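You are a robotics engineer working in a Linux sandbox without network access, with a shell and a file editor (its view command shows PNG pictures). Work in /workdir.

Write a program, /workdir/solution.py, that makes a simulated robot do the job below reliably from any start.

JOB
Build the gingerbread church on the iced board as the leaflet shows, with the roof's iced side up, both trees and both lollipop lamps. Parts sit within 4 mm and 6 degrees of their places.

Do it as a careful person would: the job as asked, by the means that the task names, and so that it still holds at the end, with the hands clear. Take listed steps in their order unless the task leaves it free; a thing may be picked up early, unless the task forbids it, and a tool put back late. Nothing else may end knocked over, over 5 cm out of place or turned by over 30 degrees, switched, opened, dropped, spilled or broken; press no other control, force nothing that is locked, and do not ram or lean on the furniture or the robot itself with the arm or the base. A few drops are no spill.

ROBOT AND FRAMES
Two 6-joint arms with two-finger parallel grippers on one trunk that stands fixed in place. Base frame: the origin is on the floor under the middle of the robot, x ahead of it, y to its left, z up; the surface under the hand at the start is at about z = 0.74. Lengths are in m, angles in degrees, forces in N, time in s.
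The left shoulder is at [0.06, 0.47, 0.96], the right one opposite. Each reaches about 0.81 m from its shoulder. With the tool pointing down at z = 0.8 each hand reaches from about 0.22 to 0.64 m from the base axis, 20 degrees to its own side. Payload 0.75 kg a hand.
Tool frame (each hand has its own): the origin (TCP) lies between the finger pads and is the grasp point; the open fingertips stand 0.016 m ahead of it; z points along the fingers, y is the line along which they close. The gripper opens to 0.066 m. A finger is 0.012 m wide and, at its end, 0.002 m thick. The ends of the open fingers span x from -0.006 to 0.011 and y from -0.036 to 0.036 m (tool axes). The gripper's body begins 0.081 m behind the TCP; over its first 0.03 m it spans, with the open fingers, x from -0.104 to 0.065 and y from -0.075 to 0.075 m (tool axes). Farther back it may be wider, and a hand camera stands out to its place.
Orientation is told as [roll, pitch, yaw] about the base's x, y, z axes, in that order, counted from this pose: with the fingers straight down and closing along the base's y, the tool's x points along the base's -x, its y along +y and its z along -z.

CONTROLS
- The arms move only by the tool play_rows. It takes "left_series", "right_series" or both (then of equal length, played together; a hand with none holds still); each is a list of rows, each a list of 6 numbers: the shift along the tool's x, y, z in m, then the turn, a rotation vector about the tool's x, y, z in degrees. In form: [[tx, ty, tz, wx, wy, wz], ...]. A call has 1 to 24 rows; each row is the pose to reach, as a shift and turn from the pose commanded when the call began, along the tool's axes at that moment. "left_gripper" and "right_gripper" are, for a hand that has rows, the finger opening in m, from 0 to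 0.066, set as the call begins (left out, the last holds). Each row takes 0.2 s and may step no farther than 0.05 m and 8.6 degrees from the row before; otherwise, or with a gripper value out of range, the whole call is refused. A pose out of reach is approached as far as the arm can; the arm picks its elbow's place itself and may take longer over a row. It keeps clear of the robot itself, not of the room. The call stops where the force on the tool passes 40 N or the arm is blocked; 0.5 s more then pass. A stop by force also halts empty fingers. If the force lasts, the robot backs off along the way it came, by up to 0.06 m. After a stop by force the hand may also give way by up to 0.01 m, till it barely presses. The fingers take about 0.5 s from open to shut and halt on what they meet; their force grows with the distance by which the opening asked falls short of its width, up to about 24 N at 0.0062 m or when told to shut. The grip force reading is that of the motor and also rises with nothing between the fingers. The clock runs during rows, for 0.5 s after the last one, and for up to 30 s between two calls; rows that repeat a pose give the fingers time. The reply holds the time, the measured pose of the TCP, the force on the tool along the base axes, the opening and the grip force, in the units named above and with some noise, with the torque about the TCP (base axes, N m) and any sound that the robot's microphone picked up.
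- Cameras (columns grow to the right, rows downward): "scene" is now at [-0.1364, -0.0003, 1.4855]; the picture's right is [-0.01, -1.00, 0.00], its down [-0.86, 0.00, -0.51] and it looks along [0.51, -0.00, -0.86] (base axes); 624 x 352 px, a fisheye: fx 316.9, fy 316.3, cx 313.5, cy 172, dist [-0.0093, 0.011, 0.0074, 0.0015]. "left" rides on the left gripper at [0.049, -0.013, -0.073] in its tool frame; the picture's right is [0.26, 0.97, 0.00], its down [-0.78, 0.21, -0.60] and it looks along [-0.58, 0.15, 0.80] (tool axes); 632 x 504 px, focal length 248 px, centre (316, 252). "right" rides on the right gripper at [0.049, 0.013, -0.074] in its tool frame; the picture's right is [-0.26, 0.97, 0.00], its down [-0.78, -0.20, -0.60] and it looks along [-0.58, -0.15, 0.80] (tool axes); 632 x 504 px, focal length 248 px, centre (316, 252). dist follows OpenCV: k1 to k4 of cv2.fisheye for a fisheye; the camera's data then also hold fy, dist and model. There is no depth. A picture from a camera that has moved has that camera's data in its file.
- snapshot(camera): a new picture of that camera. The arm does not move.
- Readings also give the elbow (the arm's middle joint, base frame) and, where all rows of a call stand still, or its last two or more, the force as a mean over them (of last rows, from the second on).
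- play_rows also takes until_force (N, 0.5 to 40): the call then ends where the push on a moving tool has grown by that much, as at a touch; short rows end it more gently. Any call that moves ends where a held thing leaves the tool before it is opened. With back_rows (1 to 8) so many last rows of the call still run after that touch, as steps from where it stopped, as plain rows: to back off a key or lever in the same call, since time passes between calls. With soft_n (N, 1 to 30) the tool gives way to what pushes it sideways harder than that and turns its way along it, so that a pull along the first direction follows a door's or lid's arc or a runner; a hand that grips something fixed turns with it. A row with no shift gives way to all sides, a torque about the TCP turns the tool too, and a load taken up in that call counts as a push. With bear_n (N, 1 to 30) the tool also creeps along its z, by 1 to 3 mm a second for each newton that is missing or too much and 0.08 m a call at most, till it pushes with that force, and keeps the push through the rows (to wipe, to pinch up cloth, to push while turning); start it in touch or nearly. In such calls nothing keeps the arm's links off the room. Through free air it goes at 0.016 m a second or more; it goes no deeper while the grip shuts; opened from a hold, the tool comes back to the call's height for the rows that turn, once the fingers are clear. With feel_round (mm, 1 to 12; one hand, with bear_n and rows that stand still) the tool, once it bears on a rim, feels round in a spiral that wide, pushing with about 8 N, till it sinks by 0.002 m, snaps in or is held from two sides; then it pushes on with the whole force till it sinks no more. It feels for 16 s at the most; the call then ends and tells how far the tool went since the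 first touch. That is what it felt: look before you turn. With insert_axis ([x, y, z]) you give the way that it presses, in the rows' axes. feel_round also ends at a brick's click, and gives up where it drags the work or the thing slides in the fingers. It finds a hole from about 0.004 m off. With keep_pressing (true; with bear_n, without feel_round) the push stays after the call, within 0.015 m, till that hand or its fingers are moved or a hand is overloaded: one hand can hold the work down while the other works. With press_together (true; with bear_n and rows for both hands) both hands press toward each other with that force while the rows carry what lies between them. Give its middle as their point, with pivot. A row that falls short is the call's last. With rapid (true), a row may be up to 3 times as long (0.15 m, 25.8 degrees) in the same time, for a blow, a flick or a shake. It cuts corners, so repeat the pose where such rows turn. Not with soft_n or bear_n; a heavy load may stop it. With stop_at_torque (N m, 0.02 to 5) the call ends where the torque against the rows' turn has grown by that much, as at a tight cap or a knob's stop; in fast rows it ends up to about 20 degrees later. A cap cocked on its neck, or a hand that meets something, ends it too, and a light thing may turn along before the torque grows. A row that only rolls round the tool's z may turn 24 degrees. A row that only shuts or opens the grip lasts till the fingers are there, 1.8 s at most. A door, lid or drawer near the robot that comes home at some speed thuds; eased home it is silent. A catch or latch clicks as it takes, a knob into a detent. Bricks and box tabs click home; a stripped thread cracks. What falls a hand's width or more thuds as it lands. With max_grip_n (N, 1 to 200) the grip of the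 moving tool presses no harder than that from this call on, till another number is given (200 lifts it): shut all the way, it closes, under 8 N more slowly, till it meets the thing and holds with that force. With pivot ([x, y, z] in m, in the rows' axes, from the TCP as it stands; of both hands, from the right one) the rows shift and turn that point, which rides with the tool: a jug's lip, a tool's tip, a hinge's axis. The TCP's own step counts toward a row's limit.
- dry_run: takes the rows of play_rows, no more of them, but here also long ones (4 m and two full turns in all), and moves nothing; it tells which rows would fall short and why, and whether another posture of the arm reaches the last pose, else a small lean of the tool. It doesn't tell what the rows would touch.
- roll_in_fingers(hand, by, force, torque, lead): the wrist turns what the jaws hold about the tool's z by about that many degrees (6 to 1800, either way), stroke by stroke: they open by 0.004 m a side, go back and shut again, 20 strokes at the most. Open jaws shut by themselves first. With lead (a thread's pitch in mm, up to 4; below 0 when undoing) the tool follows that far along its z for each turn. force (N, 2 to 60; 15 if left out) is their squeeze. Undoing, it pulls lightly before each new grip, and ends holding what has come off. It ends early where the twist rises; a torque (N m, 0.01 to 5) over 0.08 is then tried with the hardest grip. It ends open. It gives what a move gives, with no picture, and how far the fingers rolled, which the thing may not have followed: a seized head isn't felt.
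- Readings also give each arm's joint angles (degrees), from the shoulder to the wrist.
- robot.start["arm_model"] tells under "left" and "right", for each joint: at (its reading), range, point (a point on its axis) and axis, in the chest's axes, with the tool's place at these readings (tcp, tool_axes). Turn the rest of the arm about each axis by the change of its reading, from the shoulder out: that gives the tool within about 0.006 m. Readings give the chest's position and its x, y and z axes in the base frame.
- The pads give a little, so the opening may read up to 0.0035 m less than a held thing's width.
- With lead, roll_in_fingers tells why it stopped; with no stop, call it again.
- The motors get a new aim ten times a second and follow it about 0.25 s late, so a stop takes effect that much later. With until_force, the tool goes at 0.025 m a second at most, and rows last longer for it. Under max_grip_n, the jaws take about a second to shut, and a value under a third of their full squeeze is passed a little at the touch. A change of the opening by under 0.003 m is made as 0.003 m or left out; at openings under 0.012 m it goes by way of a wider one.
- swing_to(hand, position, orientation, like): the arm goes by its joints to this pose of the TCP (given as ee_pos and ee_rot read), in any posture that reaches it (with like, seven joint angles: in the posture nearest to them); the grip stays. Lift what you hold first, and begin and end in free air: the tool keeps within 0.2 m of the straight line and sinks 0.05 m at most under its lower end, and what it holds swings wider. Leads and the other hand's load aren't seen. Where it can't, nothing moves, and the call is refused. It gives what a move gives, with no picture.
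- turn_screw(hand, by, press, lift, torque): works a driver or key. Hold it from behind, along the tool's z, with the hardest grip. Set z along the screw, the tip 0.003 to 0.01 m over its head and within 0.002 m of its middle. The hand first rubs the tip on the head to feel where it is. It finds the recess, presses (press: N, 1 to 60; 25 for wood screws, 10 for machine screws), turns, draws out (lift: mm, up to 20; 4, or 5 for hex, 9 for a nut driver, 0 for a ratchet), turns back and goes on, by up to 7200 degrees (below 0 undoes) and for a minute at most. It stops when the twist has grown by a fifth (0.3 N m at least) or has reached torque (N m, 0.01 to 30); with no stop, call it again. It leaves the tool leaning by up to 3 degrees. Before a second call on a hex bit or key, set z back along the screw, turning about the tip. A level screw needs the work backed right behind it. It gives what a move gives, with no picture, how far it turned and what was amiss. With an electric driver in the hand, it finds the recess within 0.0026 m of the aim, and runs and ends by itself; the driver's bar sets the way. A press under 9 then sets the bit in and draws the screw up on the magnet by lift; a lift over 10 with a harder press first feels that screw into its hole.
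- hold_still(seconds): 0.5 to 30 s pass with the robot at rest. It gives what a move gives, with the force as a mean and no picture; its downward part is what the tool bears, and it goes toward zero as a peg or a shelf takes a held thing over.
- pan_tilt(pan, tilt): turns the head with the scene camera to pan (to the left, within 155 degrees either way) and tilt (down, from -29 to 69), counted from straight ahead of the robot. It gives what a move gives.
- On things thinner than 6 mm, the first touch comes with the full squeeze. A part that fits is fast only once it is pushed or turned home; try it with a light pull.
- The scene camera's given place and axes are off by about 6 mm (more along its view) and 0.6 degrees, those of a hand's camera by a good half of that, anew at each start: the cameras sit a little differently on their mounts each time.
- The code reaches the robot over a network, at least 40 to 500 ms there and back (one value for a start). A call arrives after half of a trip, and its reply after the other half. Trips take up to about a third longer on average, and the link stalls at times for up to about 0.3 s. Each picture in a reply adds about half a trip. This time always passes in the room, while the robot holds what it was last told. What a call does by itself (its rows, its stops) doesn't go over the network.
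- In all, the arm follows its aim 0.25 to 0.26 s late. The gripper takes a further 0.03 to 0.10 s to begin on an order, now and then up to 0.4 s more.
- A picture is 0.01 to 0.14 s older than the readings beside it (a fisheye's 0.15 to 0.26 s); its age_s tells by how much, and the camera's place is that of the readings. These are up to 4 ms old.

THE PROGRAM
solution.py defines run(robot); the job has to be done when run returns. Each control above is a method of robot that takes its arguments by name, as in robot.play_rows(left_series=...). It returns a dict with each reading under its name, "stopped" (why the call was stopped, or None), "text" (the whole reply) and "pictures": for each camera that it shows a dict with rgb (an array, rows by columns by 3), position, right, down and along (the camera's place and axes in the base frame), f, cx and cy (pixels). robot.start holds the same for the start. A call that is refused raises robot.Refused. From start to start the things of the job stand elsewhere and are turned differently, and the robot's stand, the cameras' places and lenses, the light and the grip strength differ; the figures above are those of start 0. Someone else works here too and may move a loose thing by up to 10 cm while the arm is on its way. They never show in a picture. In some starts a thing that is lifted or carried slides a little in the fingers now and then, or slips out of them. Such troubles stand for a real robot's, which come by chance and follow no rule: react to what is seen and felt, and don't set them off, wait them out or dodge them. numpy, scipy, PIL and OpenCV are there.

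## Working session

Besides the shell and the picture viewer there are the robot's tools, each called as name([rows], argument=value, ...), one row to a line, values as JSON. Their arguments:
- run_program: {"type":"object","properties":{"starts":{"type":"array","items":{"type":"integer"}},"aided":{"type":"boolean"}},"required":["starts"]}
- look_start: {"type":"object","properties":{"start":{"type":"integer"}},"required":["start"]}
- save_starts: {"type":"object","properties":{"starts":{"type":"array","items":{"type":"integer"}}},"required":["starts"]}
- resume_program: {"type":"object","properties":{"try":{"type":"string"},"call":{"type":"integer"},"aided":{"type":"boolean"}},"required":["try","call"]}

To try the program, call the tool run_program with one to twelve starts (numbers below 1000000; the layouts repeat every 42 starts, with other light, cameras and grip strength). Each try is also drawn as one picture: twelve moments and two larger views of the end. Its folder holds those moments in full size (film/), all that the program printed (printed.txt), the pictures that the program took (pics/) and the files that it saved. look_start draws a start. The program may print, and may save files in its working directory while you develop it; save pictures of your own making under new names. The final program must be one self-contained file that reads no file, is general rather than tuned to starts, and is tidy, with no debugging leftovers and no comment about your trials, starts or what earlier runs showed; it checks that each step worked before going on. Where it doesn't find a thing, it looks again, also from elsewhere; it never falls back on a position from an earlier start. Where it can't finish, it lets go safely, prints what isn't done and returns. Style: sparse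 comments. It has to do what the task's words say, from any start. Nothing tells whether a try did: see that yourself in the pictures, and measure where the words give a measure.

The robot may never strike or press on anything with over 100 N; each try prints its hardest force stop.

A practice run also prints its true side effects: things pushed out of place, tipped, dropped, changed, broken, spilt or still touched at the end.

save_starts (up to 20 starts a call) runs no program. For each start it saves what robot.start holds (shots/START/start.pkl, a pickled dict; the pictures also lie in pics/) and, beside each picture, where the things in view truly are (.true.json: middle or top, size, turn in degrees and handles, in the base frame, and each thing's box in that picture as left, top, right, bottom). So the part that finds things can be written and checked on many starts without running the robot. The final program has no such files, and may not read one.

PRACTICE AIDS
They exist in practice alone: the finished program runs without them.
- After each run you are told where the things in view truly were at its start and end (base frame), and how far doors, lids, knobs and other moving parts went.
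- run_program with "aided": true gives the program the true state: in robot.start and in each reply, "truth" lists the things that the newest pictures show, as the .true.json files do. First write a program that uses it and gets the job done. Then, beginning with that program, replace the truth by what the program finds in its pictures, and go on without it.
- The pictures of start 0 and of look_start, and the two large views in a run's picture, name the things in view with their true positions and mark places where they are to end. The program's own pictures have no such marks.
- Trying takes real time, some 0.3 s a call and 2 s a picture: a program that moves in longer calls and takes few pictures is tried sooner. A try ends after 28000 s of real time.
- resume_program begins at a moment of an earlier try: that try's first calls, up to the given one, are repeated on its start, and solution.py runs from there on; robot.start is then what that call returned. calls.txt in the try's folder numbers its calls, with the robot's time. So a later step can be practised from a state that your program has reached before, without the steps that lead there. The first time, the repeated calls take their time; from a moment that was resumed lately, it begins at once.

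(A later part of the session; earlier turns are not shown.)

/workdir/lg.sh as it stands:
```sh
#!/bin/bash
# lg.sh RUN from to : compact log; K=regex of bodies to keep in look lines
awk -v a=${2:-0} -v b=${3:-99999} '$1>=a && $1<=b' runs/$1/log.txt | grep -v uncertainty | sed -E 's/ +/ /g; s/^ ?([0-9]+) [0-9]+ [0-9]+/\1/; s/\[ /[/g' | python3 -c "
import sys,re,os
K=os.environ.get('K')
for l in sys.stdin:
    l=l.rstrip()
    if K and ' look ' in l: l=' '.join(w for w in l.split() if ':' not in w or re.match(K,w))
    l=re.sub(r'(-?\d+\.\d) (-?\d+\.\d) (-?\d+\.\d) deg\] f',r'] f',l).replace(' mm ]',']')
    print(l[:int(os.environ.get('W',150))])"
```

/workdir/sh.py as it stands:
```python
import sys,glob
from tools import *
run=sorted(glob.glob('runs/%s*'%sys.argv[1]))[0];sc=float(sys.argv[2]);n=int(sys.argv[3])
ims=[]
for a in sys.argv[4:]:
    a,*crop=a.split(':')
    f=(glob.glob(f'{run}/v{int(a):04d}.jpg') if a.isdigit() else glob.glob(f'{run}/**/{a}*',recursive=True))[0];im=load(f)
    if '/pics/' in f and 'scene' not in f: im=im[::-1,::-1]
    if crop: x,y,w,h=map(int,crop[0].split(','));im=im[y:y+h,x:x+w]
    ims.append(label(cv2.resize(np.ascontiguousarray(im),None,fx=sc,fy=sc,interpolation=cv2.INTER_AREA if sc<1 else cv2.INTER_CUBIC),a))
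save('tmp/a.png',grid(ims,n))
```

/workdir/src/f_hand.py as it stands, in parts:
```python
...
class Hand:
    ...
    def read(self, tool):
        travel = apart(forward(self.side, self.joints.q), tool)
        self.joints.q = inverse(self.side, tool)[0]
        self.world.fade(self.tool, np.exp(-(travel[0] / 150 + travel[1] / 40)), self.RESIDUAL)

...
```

```bash
cd /workdir && python3 sh.py 032_start35 0.55 2 237 244 247 250; ls runs/032_start1/pics | head -5; cat src/b_shapes.py
```

```text
000_left.json
000_left.png
000_right.json
000_right.png
000_scene.json


# ---------------------------------------------------------------- the kit (mm; plates stand on their origin, along x)

def mirrored(half):
    return half + [(-x, z) for x, z in half[::-1] if x]


def cookie(half, hue=BROWN):
    return Shape().plate(mirrored(half), 5.85, hue).done()


TIERS = [(25.9, 0), (25.9, 9.5), (18, 26), (21.8, 26), (13.4, 44), (16.4, 44)]
GABLE_U, NAVE_U, TOWER_U, AXIS_V = (-8.9, 101.1), 46.1, -73.9, 31.3
TREE_U, LAMP_U, FRONT_V = (21.1, 99.1), (-108.9, -50.9), -66.7
RACK_PITCH = (0, 66, 134, 200)


def board_shape():
    s = Shape().box((280, 215, 10), BLUE, shift(z=-10))
    s.samples = []
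    channels = [(shift(u, AXIS_V) @ turn('z', 90), np.arange(-4, 5) * 7.08, 66.7) for u in GABLE_U]
    channels += [(shift(TOWER_U + u, AXIS_V) @ turn('z', 90), np.arange(-1.5, 2) * 6.9, 37.75) for u in (-20, 20)]
    channels += [(shift(u, FRONT_V), (-18.3, -10.7, 10.7, 18.3), 29.7) for u in TREE_U]
    for (at, beads, stop), e in itertools.product(channels, (1, -1)):
        s.bead((3.1, 5.15, 6), WHITE, at @ shift(e * stop, 0, 1.9))
        for x in beads:
            s.bead((4.67, 3.14, 6.1), WHITE, at @ shift(x, e * 6.6, 1.7))
    for u in LAMP_U:
        s.lathe([(9, 0), (9, 12.7), (4, 12.7)], WHITE, shift(u, FRONT_V))
    return s.done()


def tray_shape(x0, x1, y0, y1, racks, holders, cradles=()):
    s = Shape().box((x1 - x0, y1 - y0, 8), WOOD, shift((x0 + x1) / 2, (y0 + y1) / 2, -8))
    s.samples = []
    for (x, y, height), e in itertools.product(racks, (1, -1)):
        s.box((44.5, 5.6, height), WOOD, shift(x, y + e * 6.6), step=3)
    for x, y, radius, height in holders:
        s.lathe([(radius, 0), (radius, height), (4, height)], WOOD, shift(x, y))
    for x, y in cradles:
        s.box((8, 24, 12), WOOD, shift(x, y), step=30)
    return s.done()


def cap_shape():
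    s = Shape().box((58, 58, 5), BROWN).box((32, 32, 6), BROWN, shift(z=-6))
    a = np.linspace(-45, 225, 19) * DEG
    s.lathe(np.c_[23.5 + 3.3 * np.cos(a), 8.3 + 4.7 * np.sin(a)], WHITE, solid=False)
    for k in range(12):
        corners = list(itertools.product((-2.2, 2.2), (-6, 6), (5, 11)))
        s.add_solid(np.r_[np.eye(3), -np.eye(3)], corners, WHITE, turn('z', 30 * k) @ shift(23.2))
    return s.done()


SHAPES = {
    'gable': cookie([(63, 0), (63, 61.7), (60.5, 64.2), (54.3, 57.6), (43.7, 68), (43.7, 33.6), (36.3, 33.6), (36.3, 75.5),
                     (0, 111.8)]),
    'nave wall': cookie([(51.3, 0), (51.3, 34.5), (58.7, 34.5), (58.7, 0), (69.9, 0), (69.9, 65.8)]),
    'lower tower wall': cookie([(33.9, 0), (33.9, 124.9), (23.7, 124.9), (23.7, 62), (16.3, 62), (16.3, 124.9)]),
    'upper tower wall': cookie([(16.3, 0), (16.3, 63), (23.7, 63), (23.7, 0), (33.9, 0), (33.9, 124.9)]),
    'roof panel': cookie([(72.9, 0), (72.9, 73.9)]),
    'lower tree half': cookie(TIERS + [(8, 61.7), (3.7, 61.7), (3.7, 33.6)], GREEN),
    'upper tree half': cookie([(3.7, 34.5), (3.7, 0)] + TIERS + [(0, 73.7)], GREEN),
    'cap': cap_shape(),
    'candy cane': Shape().lathe([(0, -65), (5.9, -65), (5.9, 65), (0, 65)], RED).done(),
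    'spire': Shape().lathe([(0, 0), (19.6, 0), (19.6, 12.5), (8.8, 67.5)], WAFFLE)
                    .lathe([(0, 67.5), (8.5, 67.5), (8.5, 80.5), (4, 80.5)], WHITE).done(),
    'cross': Shape().plate(mirrored([(4.1, 0), (4.1, 19.3), (13.8, 19.3), (13.8, 27.6), (4.1, 27.6), (4.1, 37.7)]), 6.3,
                           YELLOW, step=1.5).done(),
    'lollipop': Shape().lathe([(0, 0), (2.05, 0), (2.05, 48)], WHITE)
                       .lathe([(0, 48), (4.9, 48), (8.9, 52), (8.9, 64), (4, 69), (0, 69)], YELLOW, step=1.5).done(),
    'board': board_shape(),
    'left tray': tray_shape(-247, 79.6, -30, 230, [(0, y, 11.3) for y in RACK_PITCH] + [(-170, y, 11.3) for y in (134, 200)],
                            [(-210, 0, 10, 20), (-145, 0, 10, 20)], [(-215, 66), (-125, 66)]),
    'right tray': tray_shape(-280, 44.6, -230, 30, [(x, -y, h) for y in RACK_PITCH for x, h in ((0, 20.3), (-115, 11.4))],
                             [(-230, -185, 9.5, 12)]),
}


# ---------------------------------------------------------------- the robot (mm; sections z, x0, x1, y0, y1)

FINGER = [(-76, -20, 20, 5, 29), (-52, -28, 31, 5, 29), (-40, -25, 22, 3, 27), (0, -8, 12, 0, 9), (15.7, -1.5, 8.5, 0, 2.6)]
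PALM = [[(-112, -23, 23, -77, 77), (-73, -23, 23, -77, 77)], [(-96, 23, 66, -17, 17), (-76, 23, 66, -17, 17)],
        [(-140, -116, -20, -32, 32), (-90, -104, -20, -28, 28)], [(-205, -32, 32, -32, 32), (-112, -50, 36, -34, 34)]]


def robot_part(*stacks):
    """A shape with a skin of points (x, y, z, padding) for clearance checks, denser toward the fingertips."""
    s, skin = Shape(), []
    for sections in stacks:
        s.taper(sections, BLACK)
        z, table = sections[-1][0], np.array(sections, float)
        while z >= sections[0][0]:
            gap = 4.5 if -12 < z < 20 else 9 if -70 < z < 20 else 20
            x0, x1, y0, y1 = (np.interp(z, table[:, 0], table[:, k]) for k in range(1, 5))
            xs, ys = (np.linspace(a, b, int(np.ceil((b - a) / gap)) + 1) for a, b in ((x0, x1), (y0, y1)))
            skin += [(x, y, z, 0.45 * (gap - 4.5)) for x in xs for y in ys if x in (x0, x1) or y in (y0, y1) or z == table[-1, 0]]
            z -= gap
    s.done().skin = np.array(skin) * MM
    return s


def link_part(start, end, radius):
    s = Shape().taper([(p[1], p[0] - radius, p[0] + radius, -radius, radius) for p in (start, end)], BLACK).done()
    s.skin = np.array([(x, 0, z, 1.25 * radius) for x, z in np.linspace(start, end, 9)]) * MM
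    return s


FINGERS = robot_part(FINGER), robot_part([(z, x0, x1, -y1, -y0) for z, x0, x1, y0, y1 in FINGER])
PALM_SHAPE, UPPER_ARM_SHAPE, FOREARM_SHAPE = robot_part(*PALM), link_part((0, 0), (10, 320), 32), link_part((0, -10), (0, 315), 30)


def gripper(tool, opening):
    return [(PALM_SHAPE, tool), (FINGERS[0], tool @ shift(y=opening / 2)), (FINGERS[1], tool @ shift(y=-opening / 2))]


@functools.cache
def gripper_skin(opening):
    return np.concatenate([placed_skin(s.skin, T) for s, T in gripper(EYE, opening)])
```

View /workdir/tmp/a.png

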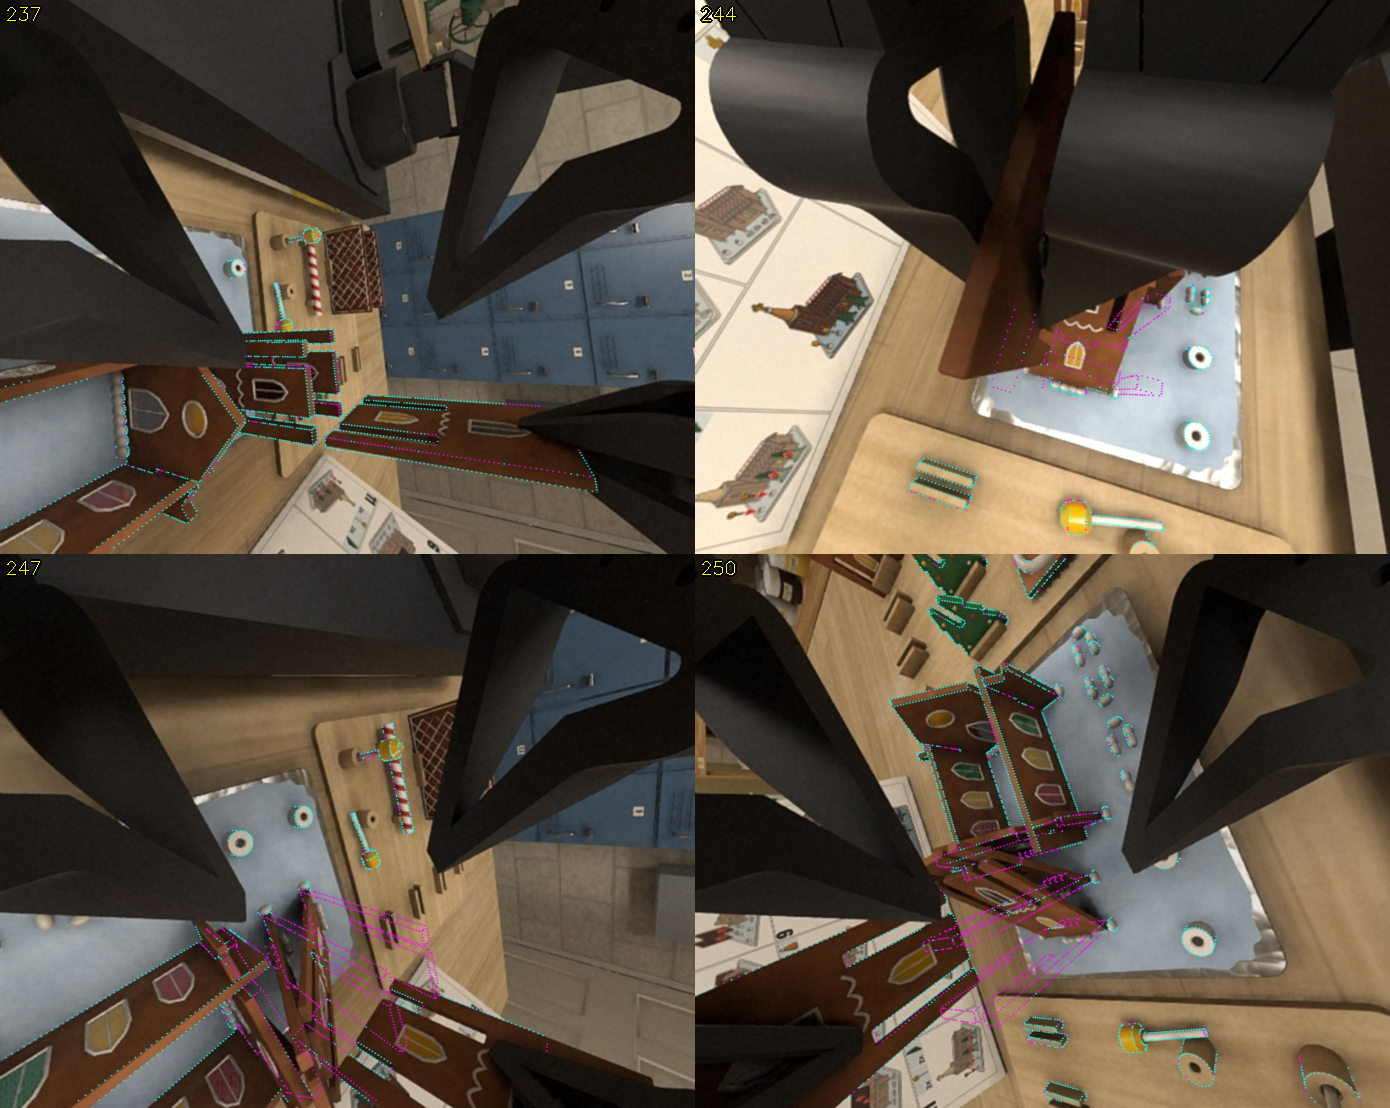

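```bash
cd /workdir && W=200 ./lg.sh 032_start11 0 75 | cut -c1-200; grep -A12 ' survey' runs/032_start11/log.txt | head -9 | cut -c1-200
```

```text
1 anchor left adrift False off [-0.3 0.67 -0.62 0.08 0.26 -0.39]
2 anchor right adrift False off [0.22 0.36 -0.38 -0.01 -0.09 0.42]
10 look l letr1:66/189 nawa3:78/36 nawa4:80/152 ga5:82/124 ga6:82/152 ropa7:78/164 ropa8:64/176 caca9:64/107 (4.4s)
10 hunt lollipop [392. 232. 751.] 0.79 [-0.82 -0.57 0.04] [-10.5 -4. 6.2] tilt 90 yaw -55.0 (8.9s)
10 hunt lollipop [359. 375. 744.] 0.75 [1. 0.06 0.05] -
12 look l letr1:64/252 nawa3:77/122 nawa4:80/225 ga5:78/183 ga6:80/182 ropa7:86/227 ropa8:61/151 caca9:66/131 lo21:80/91 lo22:78/115
12 hunt cap [383. -284. 755.] 0.73 [-0.01 0.01 1. ] -
14 look l letr1:68/172 nawa4:77/154 ga6:81/21 ropa7:84/222 ropa8:84/196 caca9:63/104 lo21:72/66 lo22:79/81
16 look l bo0:65/520 letr1:72/20 nawa3:82/166 nawa4:83/25
18 look l bo0:62/687 letr1:74/123 nawa3:81/252 nawa4:79/228 lotowa10:81/27
20 look l bo0:63/470 letr1:74/160 nawa3:79/248 nawa4:81/246 ga5:81/163
23 look r ritr2:67/268 lotowa11:77/228 uptowa12:74/136 uptowa13:78/159 lotrha14:81/115 lotrha15:79/103 uptrha16:75/69 uptrha17:70/84 (5.0s)
25 look r ritr2:59/291 lotowa10:70/281 lotowa11:79/275 uptowa12:81/158 uptowa13:63/189 lotrha14:77/103 lotrha15:74/92 uptrha16:64/57 cr18:48/62 ca19:25/170 (4.1s)
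27 look r ritr2:71/236 lotowa10:75/64 lotowa11:72/89 lotrha14:82/127 lotrha15:80/117 uptrha16:24/68 uptrha17:13/68 cr18:17/61 ca19:52/28
27 hunt spire [346. -583. 754.] 0.76 [-0.02 -0.99 -0.13] -
29 look REJECTED 0.29
31 look REJECTED 0.29
33 look REJECTED 0.18
34 survey
36 look l bo0:68/228 letr1:76/114 nawa3:79/144 nawa4:84/74
36 FAILED in close_on the board is not where it was
36 FAILED in draw_board_near the board is not where it was
39 look r bo0:61/665 ritr2:69/137 lotowa10:80/116 lotrha14:79/164 ca19:2/15
41 look r bo0:57/470 nawa3:5/27
41 confirm board True true-est [-17.5 16.2 -0.6] tilt 0 yaw -90.0 (6.5s)
44 look r bo0:55/548 lotrha14:78/90 ca19:16/140
45 grip r 34 -> 34.0
46 line r off [-0.7 -1.2 -1.2] f [-4.6 -5.5 1.2]
47 line r off [-0.5 -1.4 -0.4] f [-5. -6. 2.2]
48 grip r 0 -> 17.8
49 line r off [3.6 -1.1 0.2] f [5.4 5.3 -4.4]
51 grip r 40 -> 39.8
52 line r off [0.5 -0.3 -0.4] f [3.3 5.5 -3.1]
53 look r bo0:54/537 ca19:19/110
54 draw_board_near [407.07 -99.43 750.3 ] -90.7 (13.3s)
56 look r bo0:66/250 ritr2:70/266 lotowa10:67/29 lotrha14:77/78 lotrha15:71/106 uptrha16:75/115 uptrha17:78/125 cr18:73/66 ca19:65/187
58 look r bo0:59/50 ritr2:63/236 lotowa10:74/169 lotowa11:73/186 lotrha14:74/111 lotrha15:73/123 uptrha16:72/126 uptrha17:69/118 cr18:74/76 ca19:76/199
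58 confirm cap True true-est - (7.9s)
58 draw_board_near [406.16 -99.68 750.43] -90.7
59 checkpoint 59
59 ===== 0 gable
59 plan l [-55. 0. 55.] dir [0.26 -0. -0.97] > r [1. 0. 94.] dir [-0.87 0. -0.5 ] release [0.0 0.0 0.0 mm 0.0 0.0 -180.0 deg]
62 look l letr1:68/288 nawa3:79/231 nawa4:72/193 ga5:75/124 ga6:79/144 ropa7:77/230 ropa8:45/85 caca9:67/128 lo21:76/92
63 grip l 22 -> 21.8
64 line l off [-2.0 1.0 -0.5] f [-5.3 2.1 0.9]
65 line l off [-2.0 0.2 -1.2] f [-5.7 2.4 1.6]
66 grip l 0 -> 4.1
66 take gable [-1.2 0.0 1.4 mm -0.0 -0.2 0.0 deg] (7.5s)
67 line l off [-1.5 1.7 -3.7] f [-0.1 -1.1 -4.3]
67 plan l [-55. 0. 53.] dir [0.26 -0. -0.97] > r [1. 0. 94.] dir [-0.87 0. -0.5 ] release [0.0 0.0 0.0 mm 0.0 -0.0 -180.0 deg]
72 look r bo0:59/204 ga5:18/308 lotowa10:80/32 lotrha14:82/14
75 look r bo0:68/174 ga5:17/258
  34    86  138 survey 
   left [-0.63  0.16 -0.07  2.06 -0.52 -1.08] [ -0.3  -1.5  -2.5 mm  -0.3  -0.0  -0.0 deg] 
   right [-1.91  0.73 -1.2  -1.26 -0.05  1.12] [ -1.1  -0.7  -4.1 mm   0.2  -0.2  -0.3 deg]
   board True [517.6 -56.4 751.3] 
   cap True [ 366.4 -280.8  757.9] 
   spire True [ 346.1 -583.3  753.6] 
   lollipop True [384.3 227.8 753.7] 
   lollipop True [352.  370.9 747.1] (137.8s)
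  36    92  144 look l bo0:68/228 letr1:76/114 nawa3:79/144 nawa4:84/74 
```

```bash
cd /workdir && python3 sh.py 032_start11 0.45 3 12 23 25 27 36 39; ls runs/032_start11/pics | head -40 | tr '\n' ' '; cat dev.py; cat t4.py; cat runs/032_start11/printed.txt | tail -30 | cut -c1-250
```

```text
000_left.json 000_left.png 000_right.json 000_right.png 000_scene.json 000_scene.png 004_scene.json 004_scene.png 006_scene.json 006_scene.png 008_scene.json 008_scene.png 011_left.json 011_left.png 014_left.json 014_left.png 017_left.json 017_left.png 020_left.json 020_left.png 022_left.json 022_left.png 025_left.json 025_left.png 029_right.json 029_right.png 032_right.json 032_right.png 035_right.json 035_right.png 038_right.json 038_right.png 040_right.json 040_right.png 043_right.json 043_right.png 047_left.json 047_left.png 051_right.json 051_right.png import sys,pickle,time,glob,os
os.environ['OMP_NUM_THREADS']='1'
for f in sorted(glob.glob('/workdir/src/*.py')): exec(compile(open(f).read(),f,'exec'))
from tools import snaps,save,grid,label,log,start,truth,load
np.set_printoptions(suppress=True,linewidth=200,precision=2)
def draw(pic,found,scale=1,flip=True):
    im=cv2.resize(np.clip(pic.rgb,0,255).astype(np.uint8),None,fx=scale,fy=scale,interpolation=cv2.INTER_CUBIC)
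    for o in found.values():
        for p,ww in zip(o.pixels,getattr(o,'weight',np.ones(len(o.pixels)))): cv2.circle(im,tuple((((p+.5)*scale-.5)*16).round().astype(int)),int(6*scale),(0,255,255) if ww>.4 else (255,0,255),-1,cv2.LINE_AA,4)
    return np.ascontiguousarray(im[::-1,::-1]) if flip else im
def true_layout(s):
    t=truth(s);g=lambda n:[x for x in t if x['name']==n]
    nv=sorted(g('nave wall'),key=lambda x:x['centre'][1])[0];tw=sorted(g('tower wall'),key=lambda x:-x['centre'][1]);b=g('iced cake board')[0]
    d=np.array(tw[0]['centre'])-tw[3]['centre'];yaw=np.arctan2(-d[0],d[1])/DEG
    P=lambda c,y:shift(c[0]*1e3,c[1]*1e3,748)@turn('z',y)
    return {'left tray':P(nv['centre'],nv['yaw']),'right tray':P(tw[0]['centre'],yaw),'board':shift(z=2)@P(b['centre'],b['yaw'])}
from fake import *
STAGES=[]
_init=Stage.__init__
def init(s,*a): _init(s,*a);STAGES.append(s)
Stage.__init__=init
def setup(n,upto):
    B=Dry(n);B.survey();B.draw_board_near()
    for g in B.goals[:upto]:
        p=min([p for p in B.parts if p.kind==g.kind and p not in [x.part for x in B.goals]],key=lambda p:norm(p.middle-B.board.middle))
        B.world.attach(p,B.board,B.board.pose@g.at,spread(.1,.1));g.part=p
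    return B
if __name__=='__main__':
  for a in sys.argv[1:]:
    n,k=map(int,a.split(':'));B=setup(n,k);g=B.goals[k]
    for p in [p for p in B.parts if p.kind==g.kind and p not in [x.part for x in B.goals]]:
        try: r=[h[0].side[0] for h in B.plan(p,g)[0]]
        except Failed as e: r=str(e)
        place,pick=STAGES[-2:];out=[]
        for st in (pick,place):
            reach=np.isfinite(st.options.min(1)).sum(1)
            for h in (0,1):
                for gi in np.nonzero(np.isfinite(st.options[h].min(0)))[0]: st.check(h,gi)
            out.append('%s->%s'%(reach,np.isfinite(st.costs).sum(1)))
        print(n,k,g.kind,(p.middle*1000).round(),p.pose[:3,2].round(1),'goal',(g.target(B.board)[:3,3]*1000).round(),r,'pick',out[0],'place',out[1],flush=True)
Trying again: things do not look as expected around the held gable
Trying again: things do not look as expected around the held gable
Trying again: things do not look as expected around the held gable
Trying again: things do not look as expected around the held gable
Trying again: things do not look as expected around the held gable
Trying again: things do not look as expected around the held gable
Trying again: things do not look as expected around the held gable
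Giving up: the gable could not be put in its place
Not done: gable is not in its place.
Not done: gable is not in its place.
Not done: nave wall is not in its place.
Not done: nave wall is not in its place.
Not done: lower tower wall is not in its place.
Not done: lower tower wall is not in its place.
Not done: upper tower wall is not in its place.
Not done: upper tower wall is not in its place.
Not done: roof panel is not in its place.
Not done: roof panel is not in its place.
Not done: cap is not in its place.
Not done: candy cane is not in its place.
Not done: spire is not in its place.
Not done: cross is not in its place.
Not done: lower tree half is not in its place.
Not done: lower tree half is not in its place.
Not done: upper tree half is not in its place.
Not done: upper tree half is not in its place.
Not done: lollipop is not in its place.
Not done: lollipop is not in its place.
calls 368 real 1245 s cpu 295
```

View /workdir/tmp/a.png

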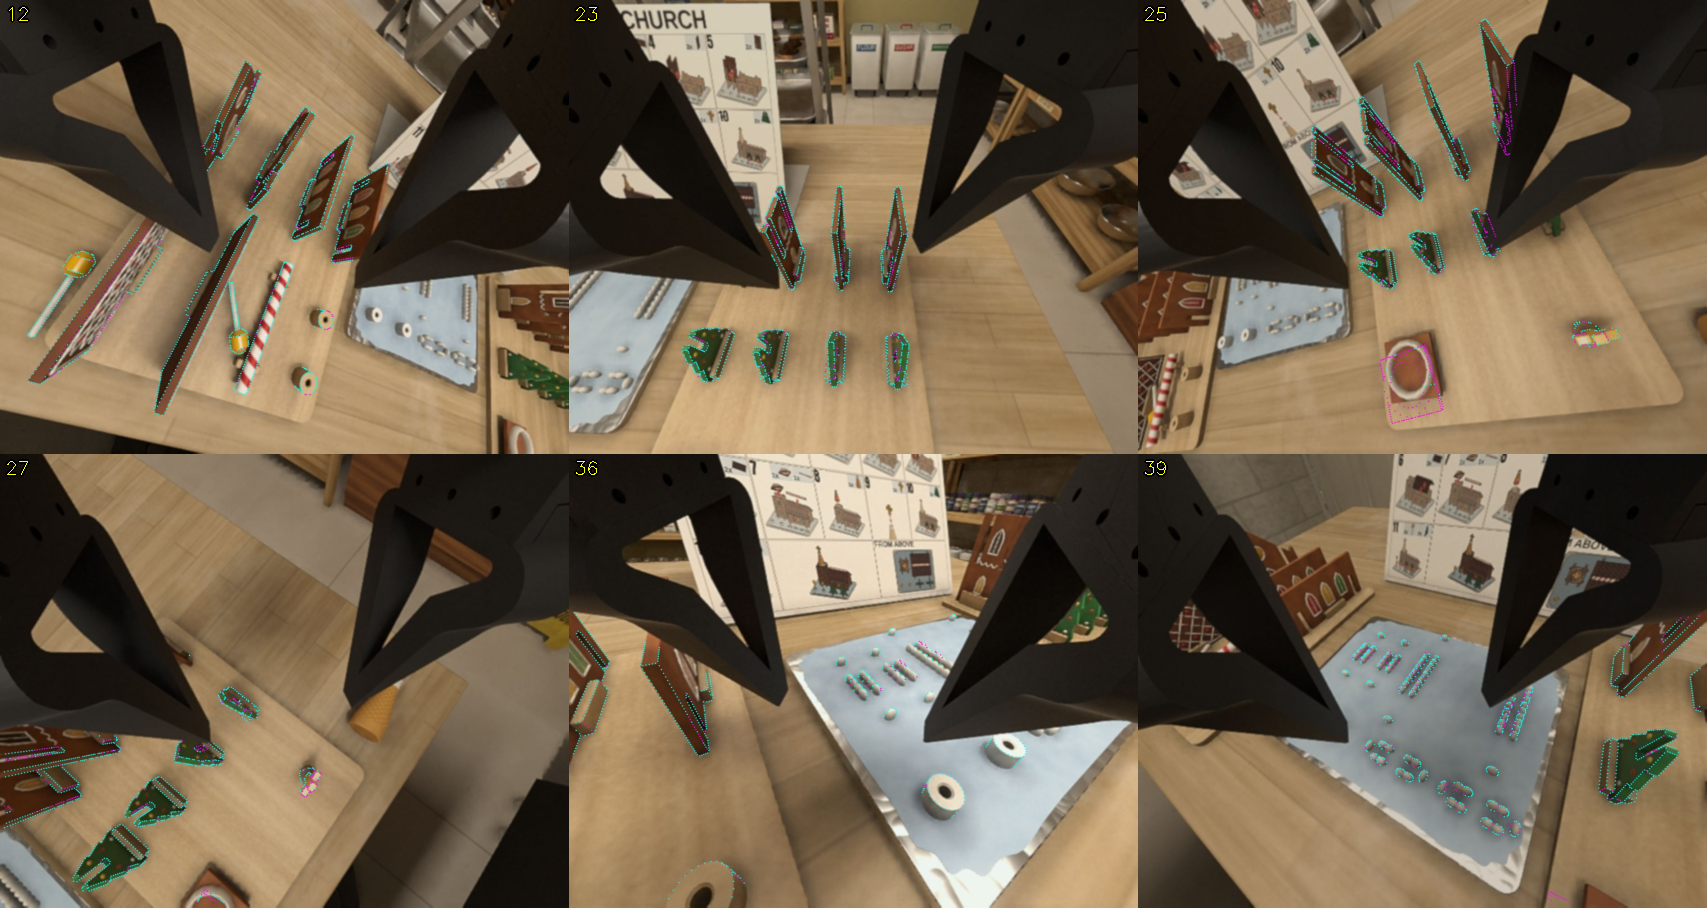

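```bash
cd /workdir && for s in 19 27 32 2 5; do echo "== $s"; grep -E 'placed|straighten|FAILED|lose|confirm|!!' runs/032_start$s/log.txt | sed -E 's/ +/ /g; s/^ ?([0-9]+) [0-9]+ [0-9]+/\1/; s/\[ /[/g; s/ true-est.*//' | cut -c1-110 | awk -v s=$s '{ if (s==2 || s==5 || NR<=22) print }' | grep -v -E 'placed [0-5] ' | head -70; done
```

```text
== 19
122 confirm nave wall True
150 confirm nave wall True
233 placed 6 upper tower wall [-0.1 0.4 -0.5 mm 0.1 0.0 -0.2 deg]
275 placed 7 upper tower wall [0.0 0.5 -0.4 mm 0.5 0.1 0.3 deg]
301 placed 8 roof panel [-0.9 6.5 1.0 mm 5.4 0.0 -0.0 deg]
305 confirm roof panel True
321 straighten roof panel [0.1 7.5 1.3 mm 6.2 0.1 0.0 deg] (42.8s)
325 confirm roof panel True
347 straighten roof panel [-2.0 1.4 1.7 mm 1.6 -1.0 -0.4 deg] (73.6s)
351 confirm roof panel True
368 straighten roof panel [0.2 0.9 0.9 mm -0.4 -0.3 -1.8 deg] (54.0s)
376 confirm nave wall False
376 lose nave wall 
379 confirm roof panel True
461 FAILED in search the nave wall was not found
490 confirm nave wall False
== 27
238 placed 6 upper tower wall [-0.6 0.4 -0.2 mm -0.6 -0.3 -1.5 deg]
279 placed 7 upper tower wall [-0.8 0.4 -0.4 mm -0.2 -0.2 -1.7 deg]
301 placed 8 roof panel [-1.2 -0.7 0.5 mm -0.6 0.4 2.4 deg]
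311 confirm roof panel True
345 placed 9 roof panel [1.1 2.4 0.3 mm 1.7 0.6 0.9 deg]
352 confirm nave wall True
358 confirm nave wall False
358 lose nave wall 
432 FAILED in search the nave wall was not found
486 confirm nave wall False
525 FAILED in search the nave wall was not found
610 FAILED in search the nave wall was not found
== 32
38 confirm lollipop True
117 confirm nave wall True
184 confirm left tray True
255 placed 6 upper tower wall [0.1 0.2 -0.5 mm -0.1 0.3 -0.5 deg]
297 placed 7 upper tower wall [-0.2 1.7 -0.6 mm 0.5 0.1 -0.1 deg]
321 placed 8 roof panel [-11.9 4.6 1.1 mm 3.9 2.4 0.1 deg]
329 confirm roof panel True
347 straighten roof panel [-2.1 7.0 -2.3 mm 5.5 1.0 0.4 deg] (61.3s)
351 confirm board True
357 confirm nave wall False
357 lose nave wall 
377 straighten roof panel [2.4 4.9 -1.8 mm 4.1 0.1 -0.0 deg] (76.8s)
383 confirm roof panel True
404 straighten roof panel [-0.9 2.0 0.5 mm 1.6 0.1 0.4 deg] (100.6s)
495 FAILED in search the nave wall was not found
585 FAILED in search the nave wall was not found
== 2
265 placed 6 upper tower wall [-0.3 0.0 -0.8 mm -0.1 -0.1 0.6 deg]
290 placed 7 upper tower wall [-1.2 0.6 -0.3 mm -0.0 0.2 0.4 deg]
313 placed 8 roof panel [0.4 1.7 1.0 mm -0.1 0.8 0.1 deg]
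335 placed 9 roof panel [-1.3 -0.4 0.3 mm -0.1 -1.0 -1.4 deg]
339 confirm upper tower wall True
342 confirm cap True
363 placed 10 cap [-0.3 0.1 0.5 mm -0.4 -0.1 -0.2 deg]
392 placed 11 candy cane [-0.1 0.4 -0.9 mm 0.4 -1.1 0.1 deg]
396 confirm spire True
421 placed 12 spire [-1.2 -0.5 1.4 mm 0.2 0.2 0.1 deg]
426 confirm roof panel True
516 placed 13 cross [-1.2 -0.8 1.4 mm 0.5 0.5 0.1 deg]
544 placed 14 lower tree half [0.3 0.5 -0.4 mm 0.5 0.2 -0.4 deg]
553 confirm nave wall True
573 straighten roof panel [1.1 5.3 0.8 mm 0.1 0.2 -4.2 deg] (51.0s)
579 confirm roof panel True
598 straighten roof panel [-0.3 0.8 0.2 mm 0.0 -0.2 0.1 deg] (51.2s)
625 placed 15 lower tree half [0.9 0.4 -0.1 mm -0.1 -0.4 0.0 deg]
634 confirm nave wall True
657 placed 16 upper tree half [-0.2 -0.8 -0.1 mm -0.8 -0.4 0.7 deg]
664 confirm upper tree half True
688 placed 17 upper tree half [-0.6 -1.6 -0.5 mm -0.6 -0.0 -0.7 deg]
693 confirm nave wall True
697 confirm lollipop True
728 placed 18 lollipop [0.1 -0.8 -0.4 mm 0.1 -0.1 0.3 deg]
734 confirm lollipop True
779 placed 19 lollipop [-0.3 -0.5 -1.2 mm -0.2 -0.1 0.4 deg]
784 confirm lollipop True
786 confirm lollipop True
789 confirm gable True
802 straighten spire [-0.4 0.9 -0.1 mm 0.4 -0.3 0.0 deg] (15.8s)
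806 confirm lollipop True
810 confirm upper tree half True
814 confirm cross True
819 confirm nave wall True
== 5
109 confirm nave wall True
131 straighten nave wall [0.2 -0.9 0.4 mm -0.7 -0.2 -0.3 deg] (46.6s)
162 confirm nave wall True
182 straighten nave wall [-0.4 -1.1 -0.5 mm 0.4 0.1 -0.6 deg] (36.9s)
211 confirm nave wall True
260 placed 6 upper tower wall [1.5 -1.3 0.1 mm -0.2 0.1 -1.5 deg]
293 placed 7 upper tower wall [1.0 -0.3 -0.3 mm 0.1 0.0 -1.1 deg]
315 placed 8 roof panel [3.4 12.3 -0.2 mm 8.6 -3.8 -0.8 deg]
320 confirm roof panel True
339 straighten roof panel [0.8 2.3 1.0 mm 0.0 0.0 -1.5 deg] (44.0s)
348 !! play_rows None None ["left hand out of reach, approached as far as the arm can: row 3 (row 3: the arm w
349 FAILED in line the left arm stopped: out of reach
349 FAILED in close_on the left arm stopped: out of reach
349 FAILED in take the left arm stopped: out of reach
349 FAILED in carry the left arm stopped: out of reach
375 placed 9 roof panel [-0.1 0.2 0.0 mm -0.4 -0.3 0.3 deg]
385 confirm roof panel True
409 straighten roof panel [-0.1 -0.0 0.3 mm -1.3 0.1 0.6 deg] (74.0s)
414 confirm cap True
437 placed 10 cap [2.0 0.2 1.1 mm -0.1 -0.2 -0.1 deg]
446 confirm nave wall True
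466 placed 11 candy cane [-0.6 -0.8 -2.1 mm -0.1 0.6 -0.0 deg]
473 confirm nave wall True
476 confirm spire True
485 !! play_rows stopped in row 22 (right hand): the held thing left the tool; the commanded pose is now the m
486 FAILED in carry the right arm stopped: stopped in row 22 (right hand): the held thing left the tool; the c
486 lose spire 
492 confirm spire True
533 placed 12 spire [2.6 -0.2 0.9 mm 0.1 -0.0 -0.0 deg]
538 confirm spire True
562 placed 13 cross [2.1 -0.7 1.9 mm 0.1 -0.1 0.1 deg]
567 confirm roof panel True
569 confirm cross True
569 straighten roof panel [0.2 2.9 3.4 mm 0.5 -0.1 0.2 deg] 
570 straighten roof panel [0.2 2.9 3.4 mm 0.5 -0.1 0.2 deg] 
582 straighten spire [1.6 0.1 0.5 mm -0.1 -2.1 0.0 deg] (18.8s)
606 straighten cross [-1.6 0.1 1.9 mm 0.5 0.1 -0.3 deg] (59.5s)
633 placed 14 lower tree half [-0.7 -0.1 -0.7 mm -0.3 0.1 -0.2 deg]
641 confirm nave wall True
645 confirm roof panel True
687 placed 15 lower tree half [-0.9 -1.3 -0.4 mm -0.4 0.2 0.0 deg]
694 confirm gable True
698 confirm lower tower wall True
727 straighten cross [-2.7 -0.8 1.9 mm 0.1 0.4 -1.4 deg] (92.3s)
731 confirm cross True
744 straighten spire [-2.0 -0.7 -0.1 mm -0.3 0.1 0.0 deg] (18.1s)
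777 straighten cross [-1.8 0.1 2.0 mm -0.0 0.0 -0.4 deg] (92.4s)
819 placed 16 upper tree half [1.4 -0.4 -0.2 mm 0.3 -0.3 0.1 deg]
825 confirm gable True
864 placed 17 upper tree half [-0.2 -1.1 -1.0 mm 0.4 0.1 1.5 deg]
874 confirm nave wall False
874 lose nave wall 
876 confirm roof panel True
924 straighten candy cane [1.7 2.1 0.2 mm -0.2 1.2 0.0 deg] (142.6s)
931 confirm upper tree half True
948 confirm nave wall False
964 !! play_rows None None ["left hand out of reach, approached as far as the arm can: row 13 (row 13: the arm
965 FAILED in search the left arm stopped: out of reach
969 confirm gable True
976 confirm roof panel True
988 FAILED in close_on the fingers missed the candy cane
988 FAILED in take the fingers missed the candy cane
988 FAILED in straighten the fingers missed the candy cane
991 confirm roof panel True
1030 straighten roof panel [0.7 1.6 -0.1 mm -0.6 -0.4 -0.9 deg] (96.9s)
1035 confirm roof panel True
1043 confirm roof panel True
1045 confirm upper tower wall True
1061 straighten gable [0.7 -0.1 -0.6 mm -0.4 -0.1 -0.9 deg] (22.7s)
1069 confirm gable True
```

```bash
cd /workdir && K='ropa|^ga|nawa' W=170 ./lg.sh 032_start19 283 306; python3 sh.py 032_start19 0.45 3 295 300 301 303 305 376
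```

```text
283 line l off [-0.3 0.2 -0.8] f [0.3 0.2 2.1]
284 grip l 0 -> 4.8
284 take roof panel [0.4 -0.0 1.4 mm -0.0 -0.0 -0.0 deg] (7.6s)
285 line l off [-0.6 0.0 0.0] f [-0.6 0.6 -4.4]
285 plan l [-2. 0. 60.] dir [-0.26 -0. -0.97] release [0.0 0.0 0.4 mm 1.0 0.0 0.0 deg] (4.4s)
288 look l nawa3:33/75 nawa4:49/142 ga6:60/174 ropa7:62/110 (6.8s)
291 look r nawa3:53/58 ga5:56/42 ga6:76/43 ropa7:43/134 (5.1s)
294 look r nawa3:60/30 ga5:80/55 ropa7:71/144
294 measure_held roof panel in hand [-1.7 -0.1 60.4 mm 0.3 -165.0 -0.1 deg] true-est [4.3 3.3 0.2] tilt 43 yaw 3.0 (26.6s)
295 line l off [0.2 -1.0 -0.4] f [-3.8 3.4 1.7] part [0.1 0.8 13.6 mm 0.0 -0.2 -0.1 deg]
296 line l off [-0.2 -0.1 1.7] f [-1.2 2.1 5. ] part [0.1 0.2 -0.2 mm 0.2 0.1 -0.0 deg]
298 grip l 15 -> 14.9
299 line l off [0.6 0.7 -0.7] f [4. -4.9 -2.9]
300 look r nawa3:39/27 ga5:77/42 ga6:48/10 ropa7:75/148
301 look l nawa3:34/38 nawa4:61/153 ga5:56/32 ga6:67/156 ropa7:80/169 (5.0s)
301 placed 8 roof panel [-0.9 6.5 1.0 mm 5.4 0.0 -0.0 deg] true-est [4.7 1.1 2.2] tilt 45 yaw 4.0
305 look l nawa4:45/131 ga5:69/126 ga6:61/46 ropa7:55/261
305 confirm roof panel True true-est [4.7 1. 1.9] tilt 45 yaw 4.0 (6.8s)Traceback (most recent call last):
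  File "/workdir/sh.py", line 7, in <module>
    f=(glob.glob(f'{run}/v{int(a):04d}.jpg') if a.isdigit() else glob.glob(f'{run}/**/{a}*',recursive=True))[0];im=load(f)
      ~~~~~~~~~~~~~~~~~~~~~~~~~~~~~~~~~~~~~~~~~~~~~~~~~~~~~~~~~~~~~~~~~~~~~~~~~~~~~~~~~~~~~~~~~~~~~~~~~~~~~~^^^
IndexError: list index out of range
```

View /workdir/tmp/a.png

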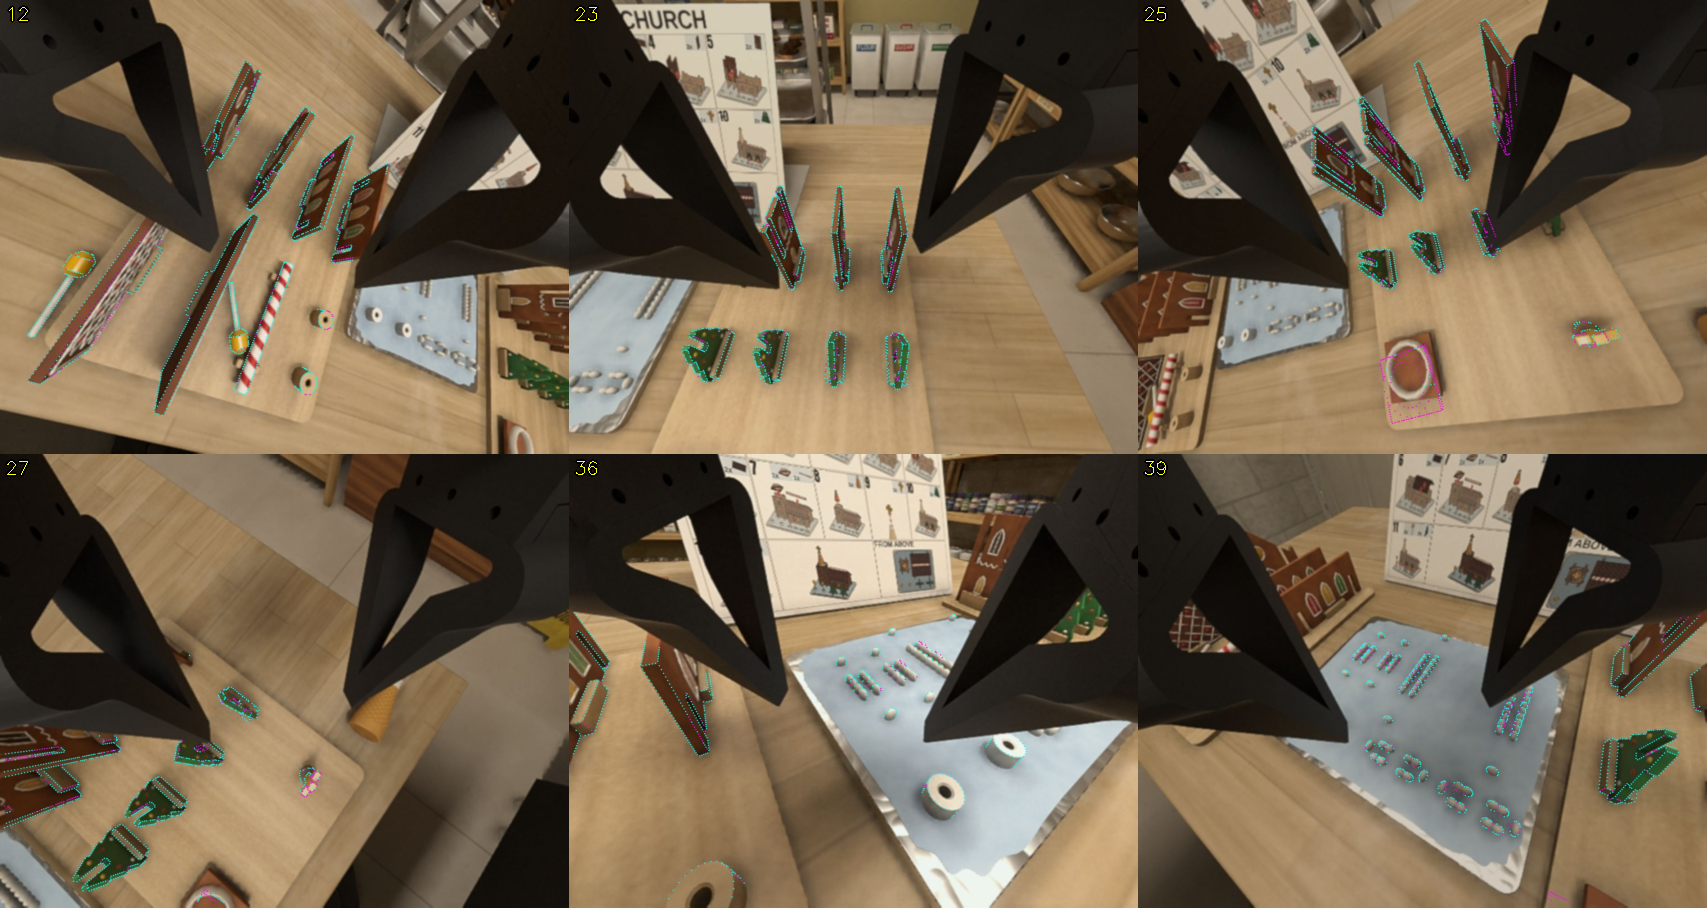

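```bash
cd /workdir && python3 - <<'E'
s=open('sh.py').read()
s=s.replace("    a,*crop=a.split(':')\n","    a,*crop=a.split(':')\n    if a.isdigit(): a=str(min((int(f[-8:-4]) for f in glob.glob(f'{run}/v*.jpg')),key=lambda k:abs(k-int(a))))\n")
open('sh.py','w').write(s)
E
python3 sh.py 032_start19 0.5 3 294 300 301 305 372 376
```

```text
(no output)
```

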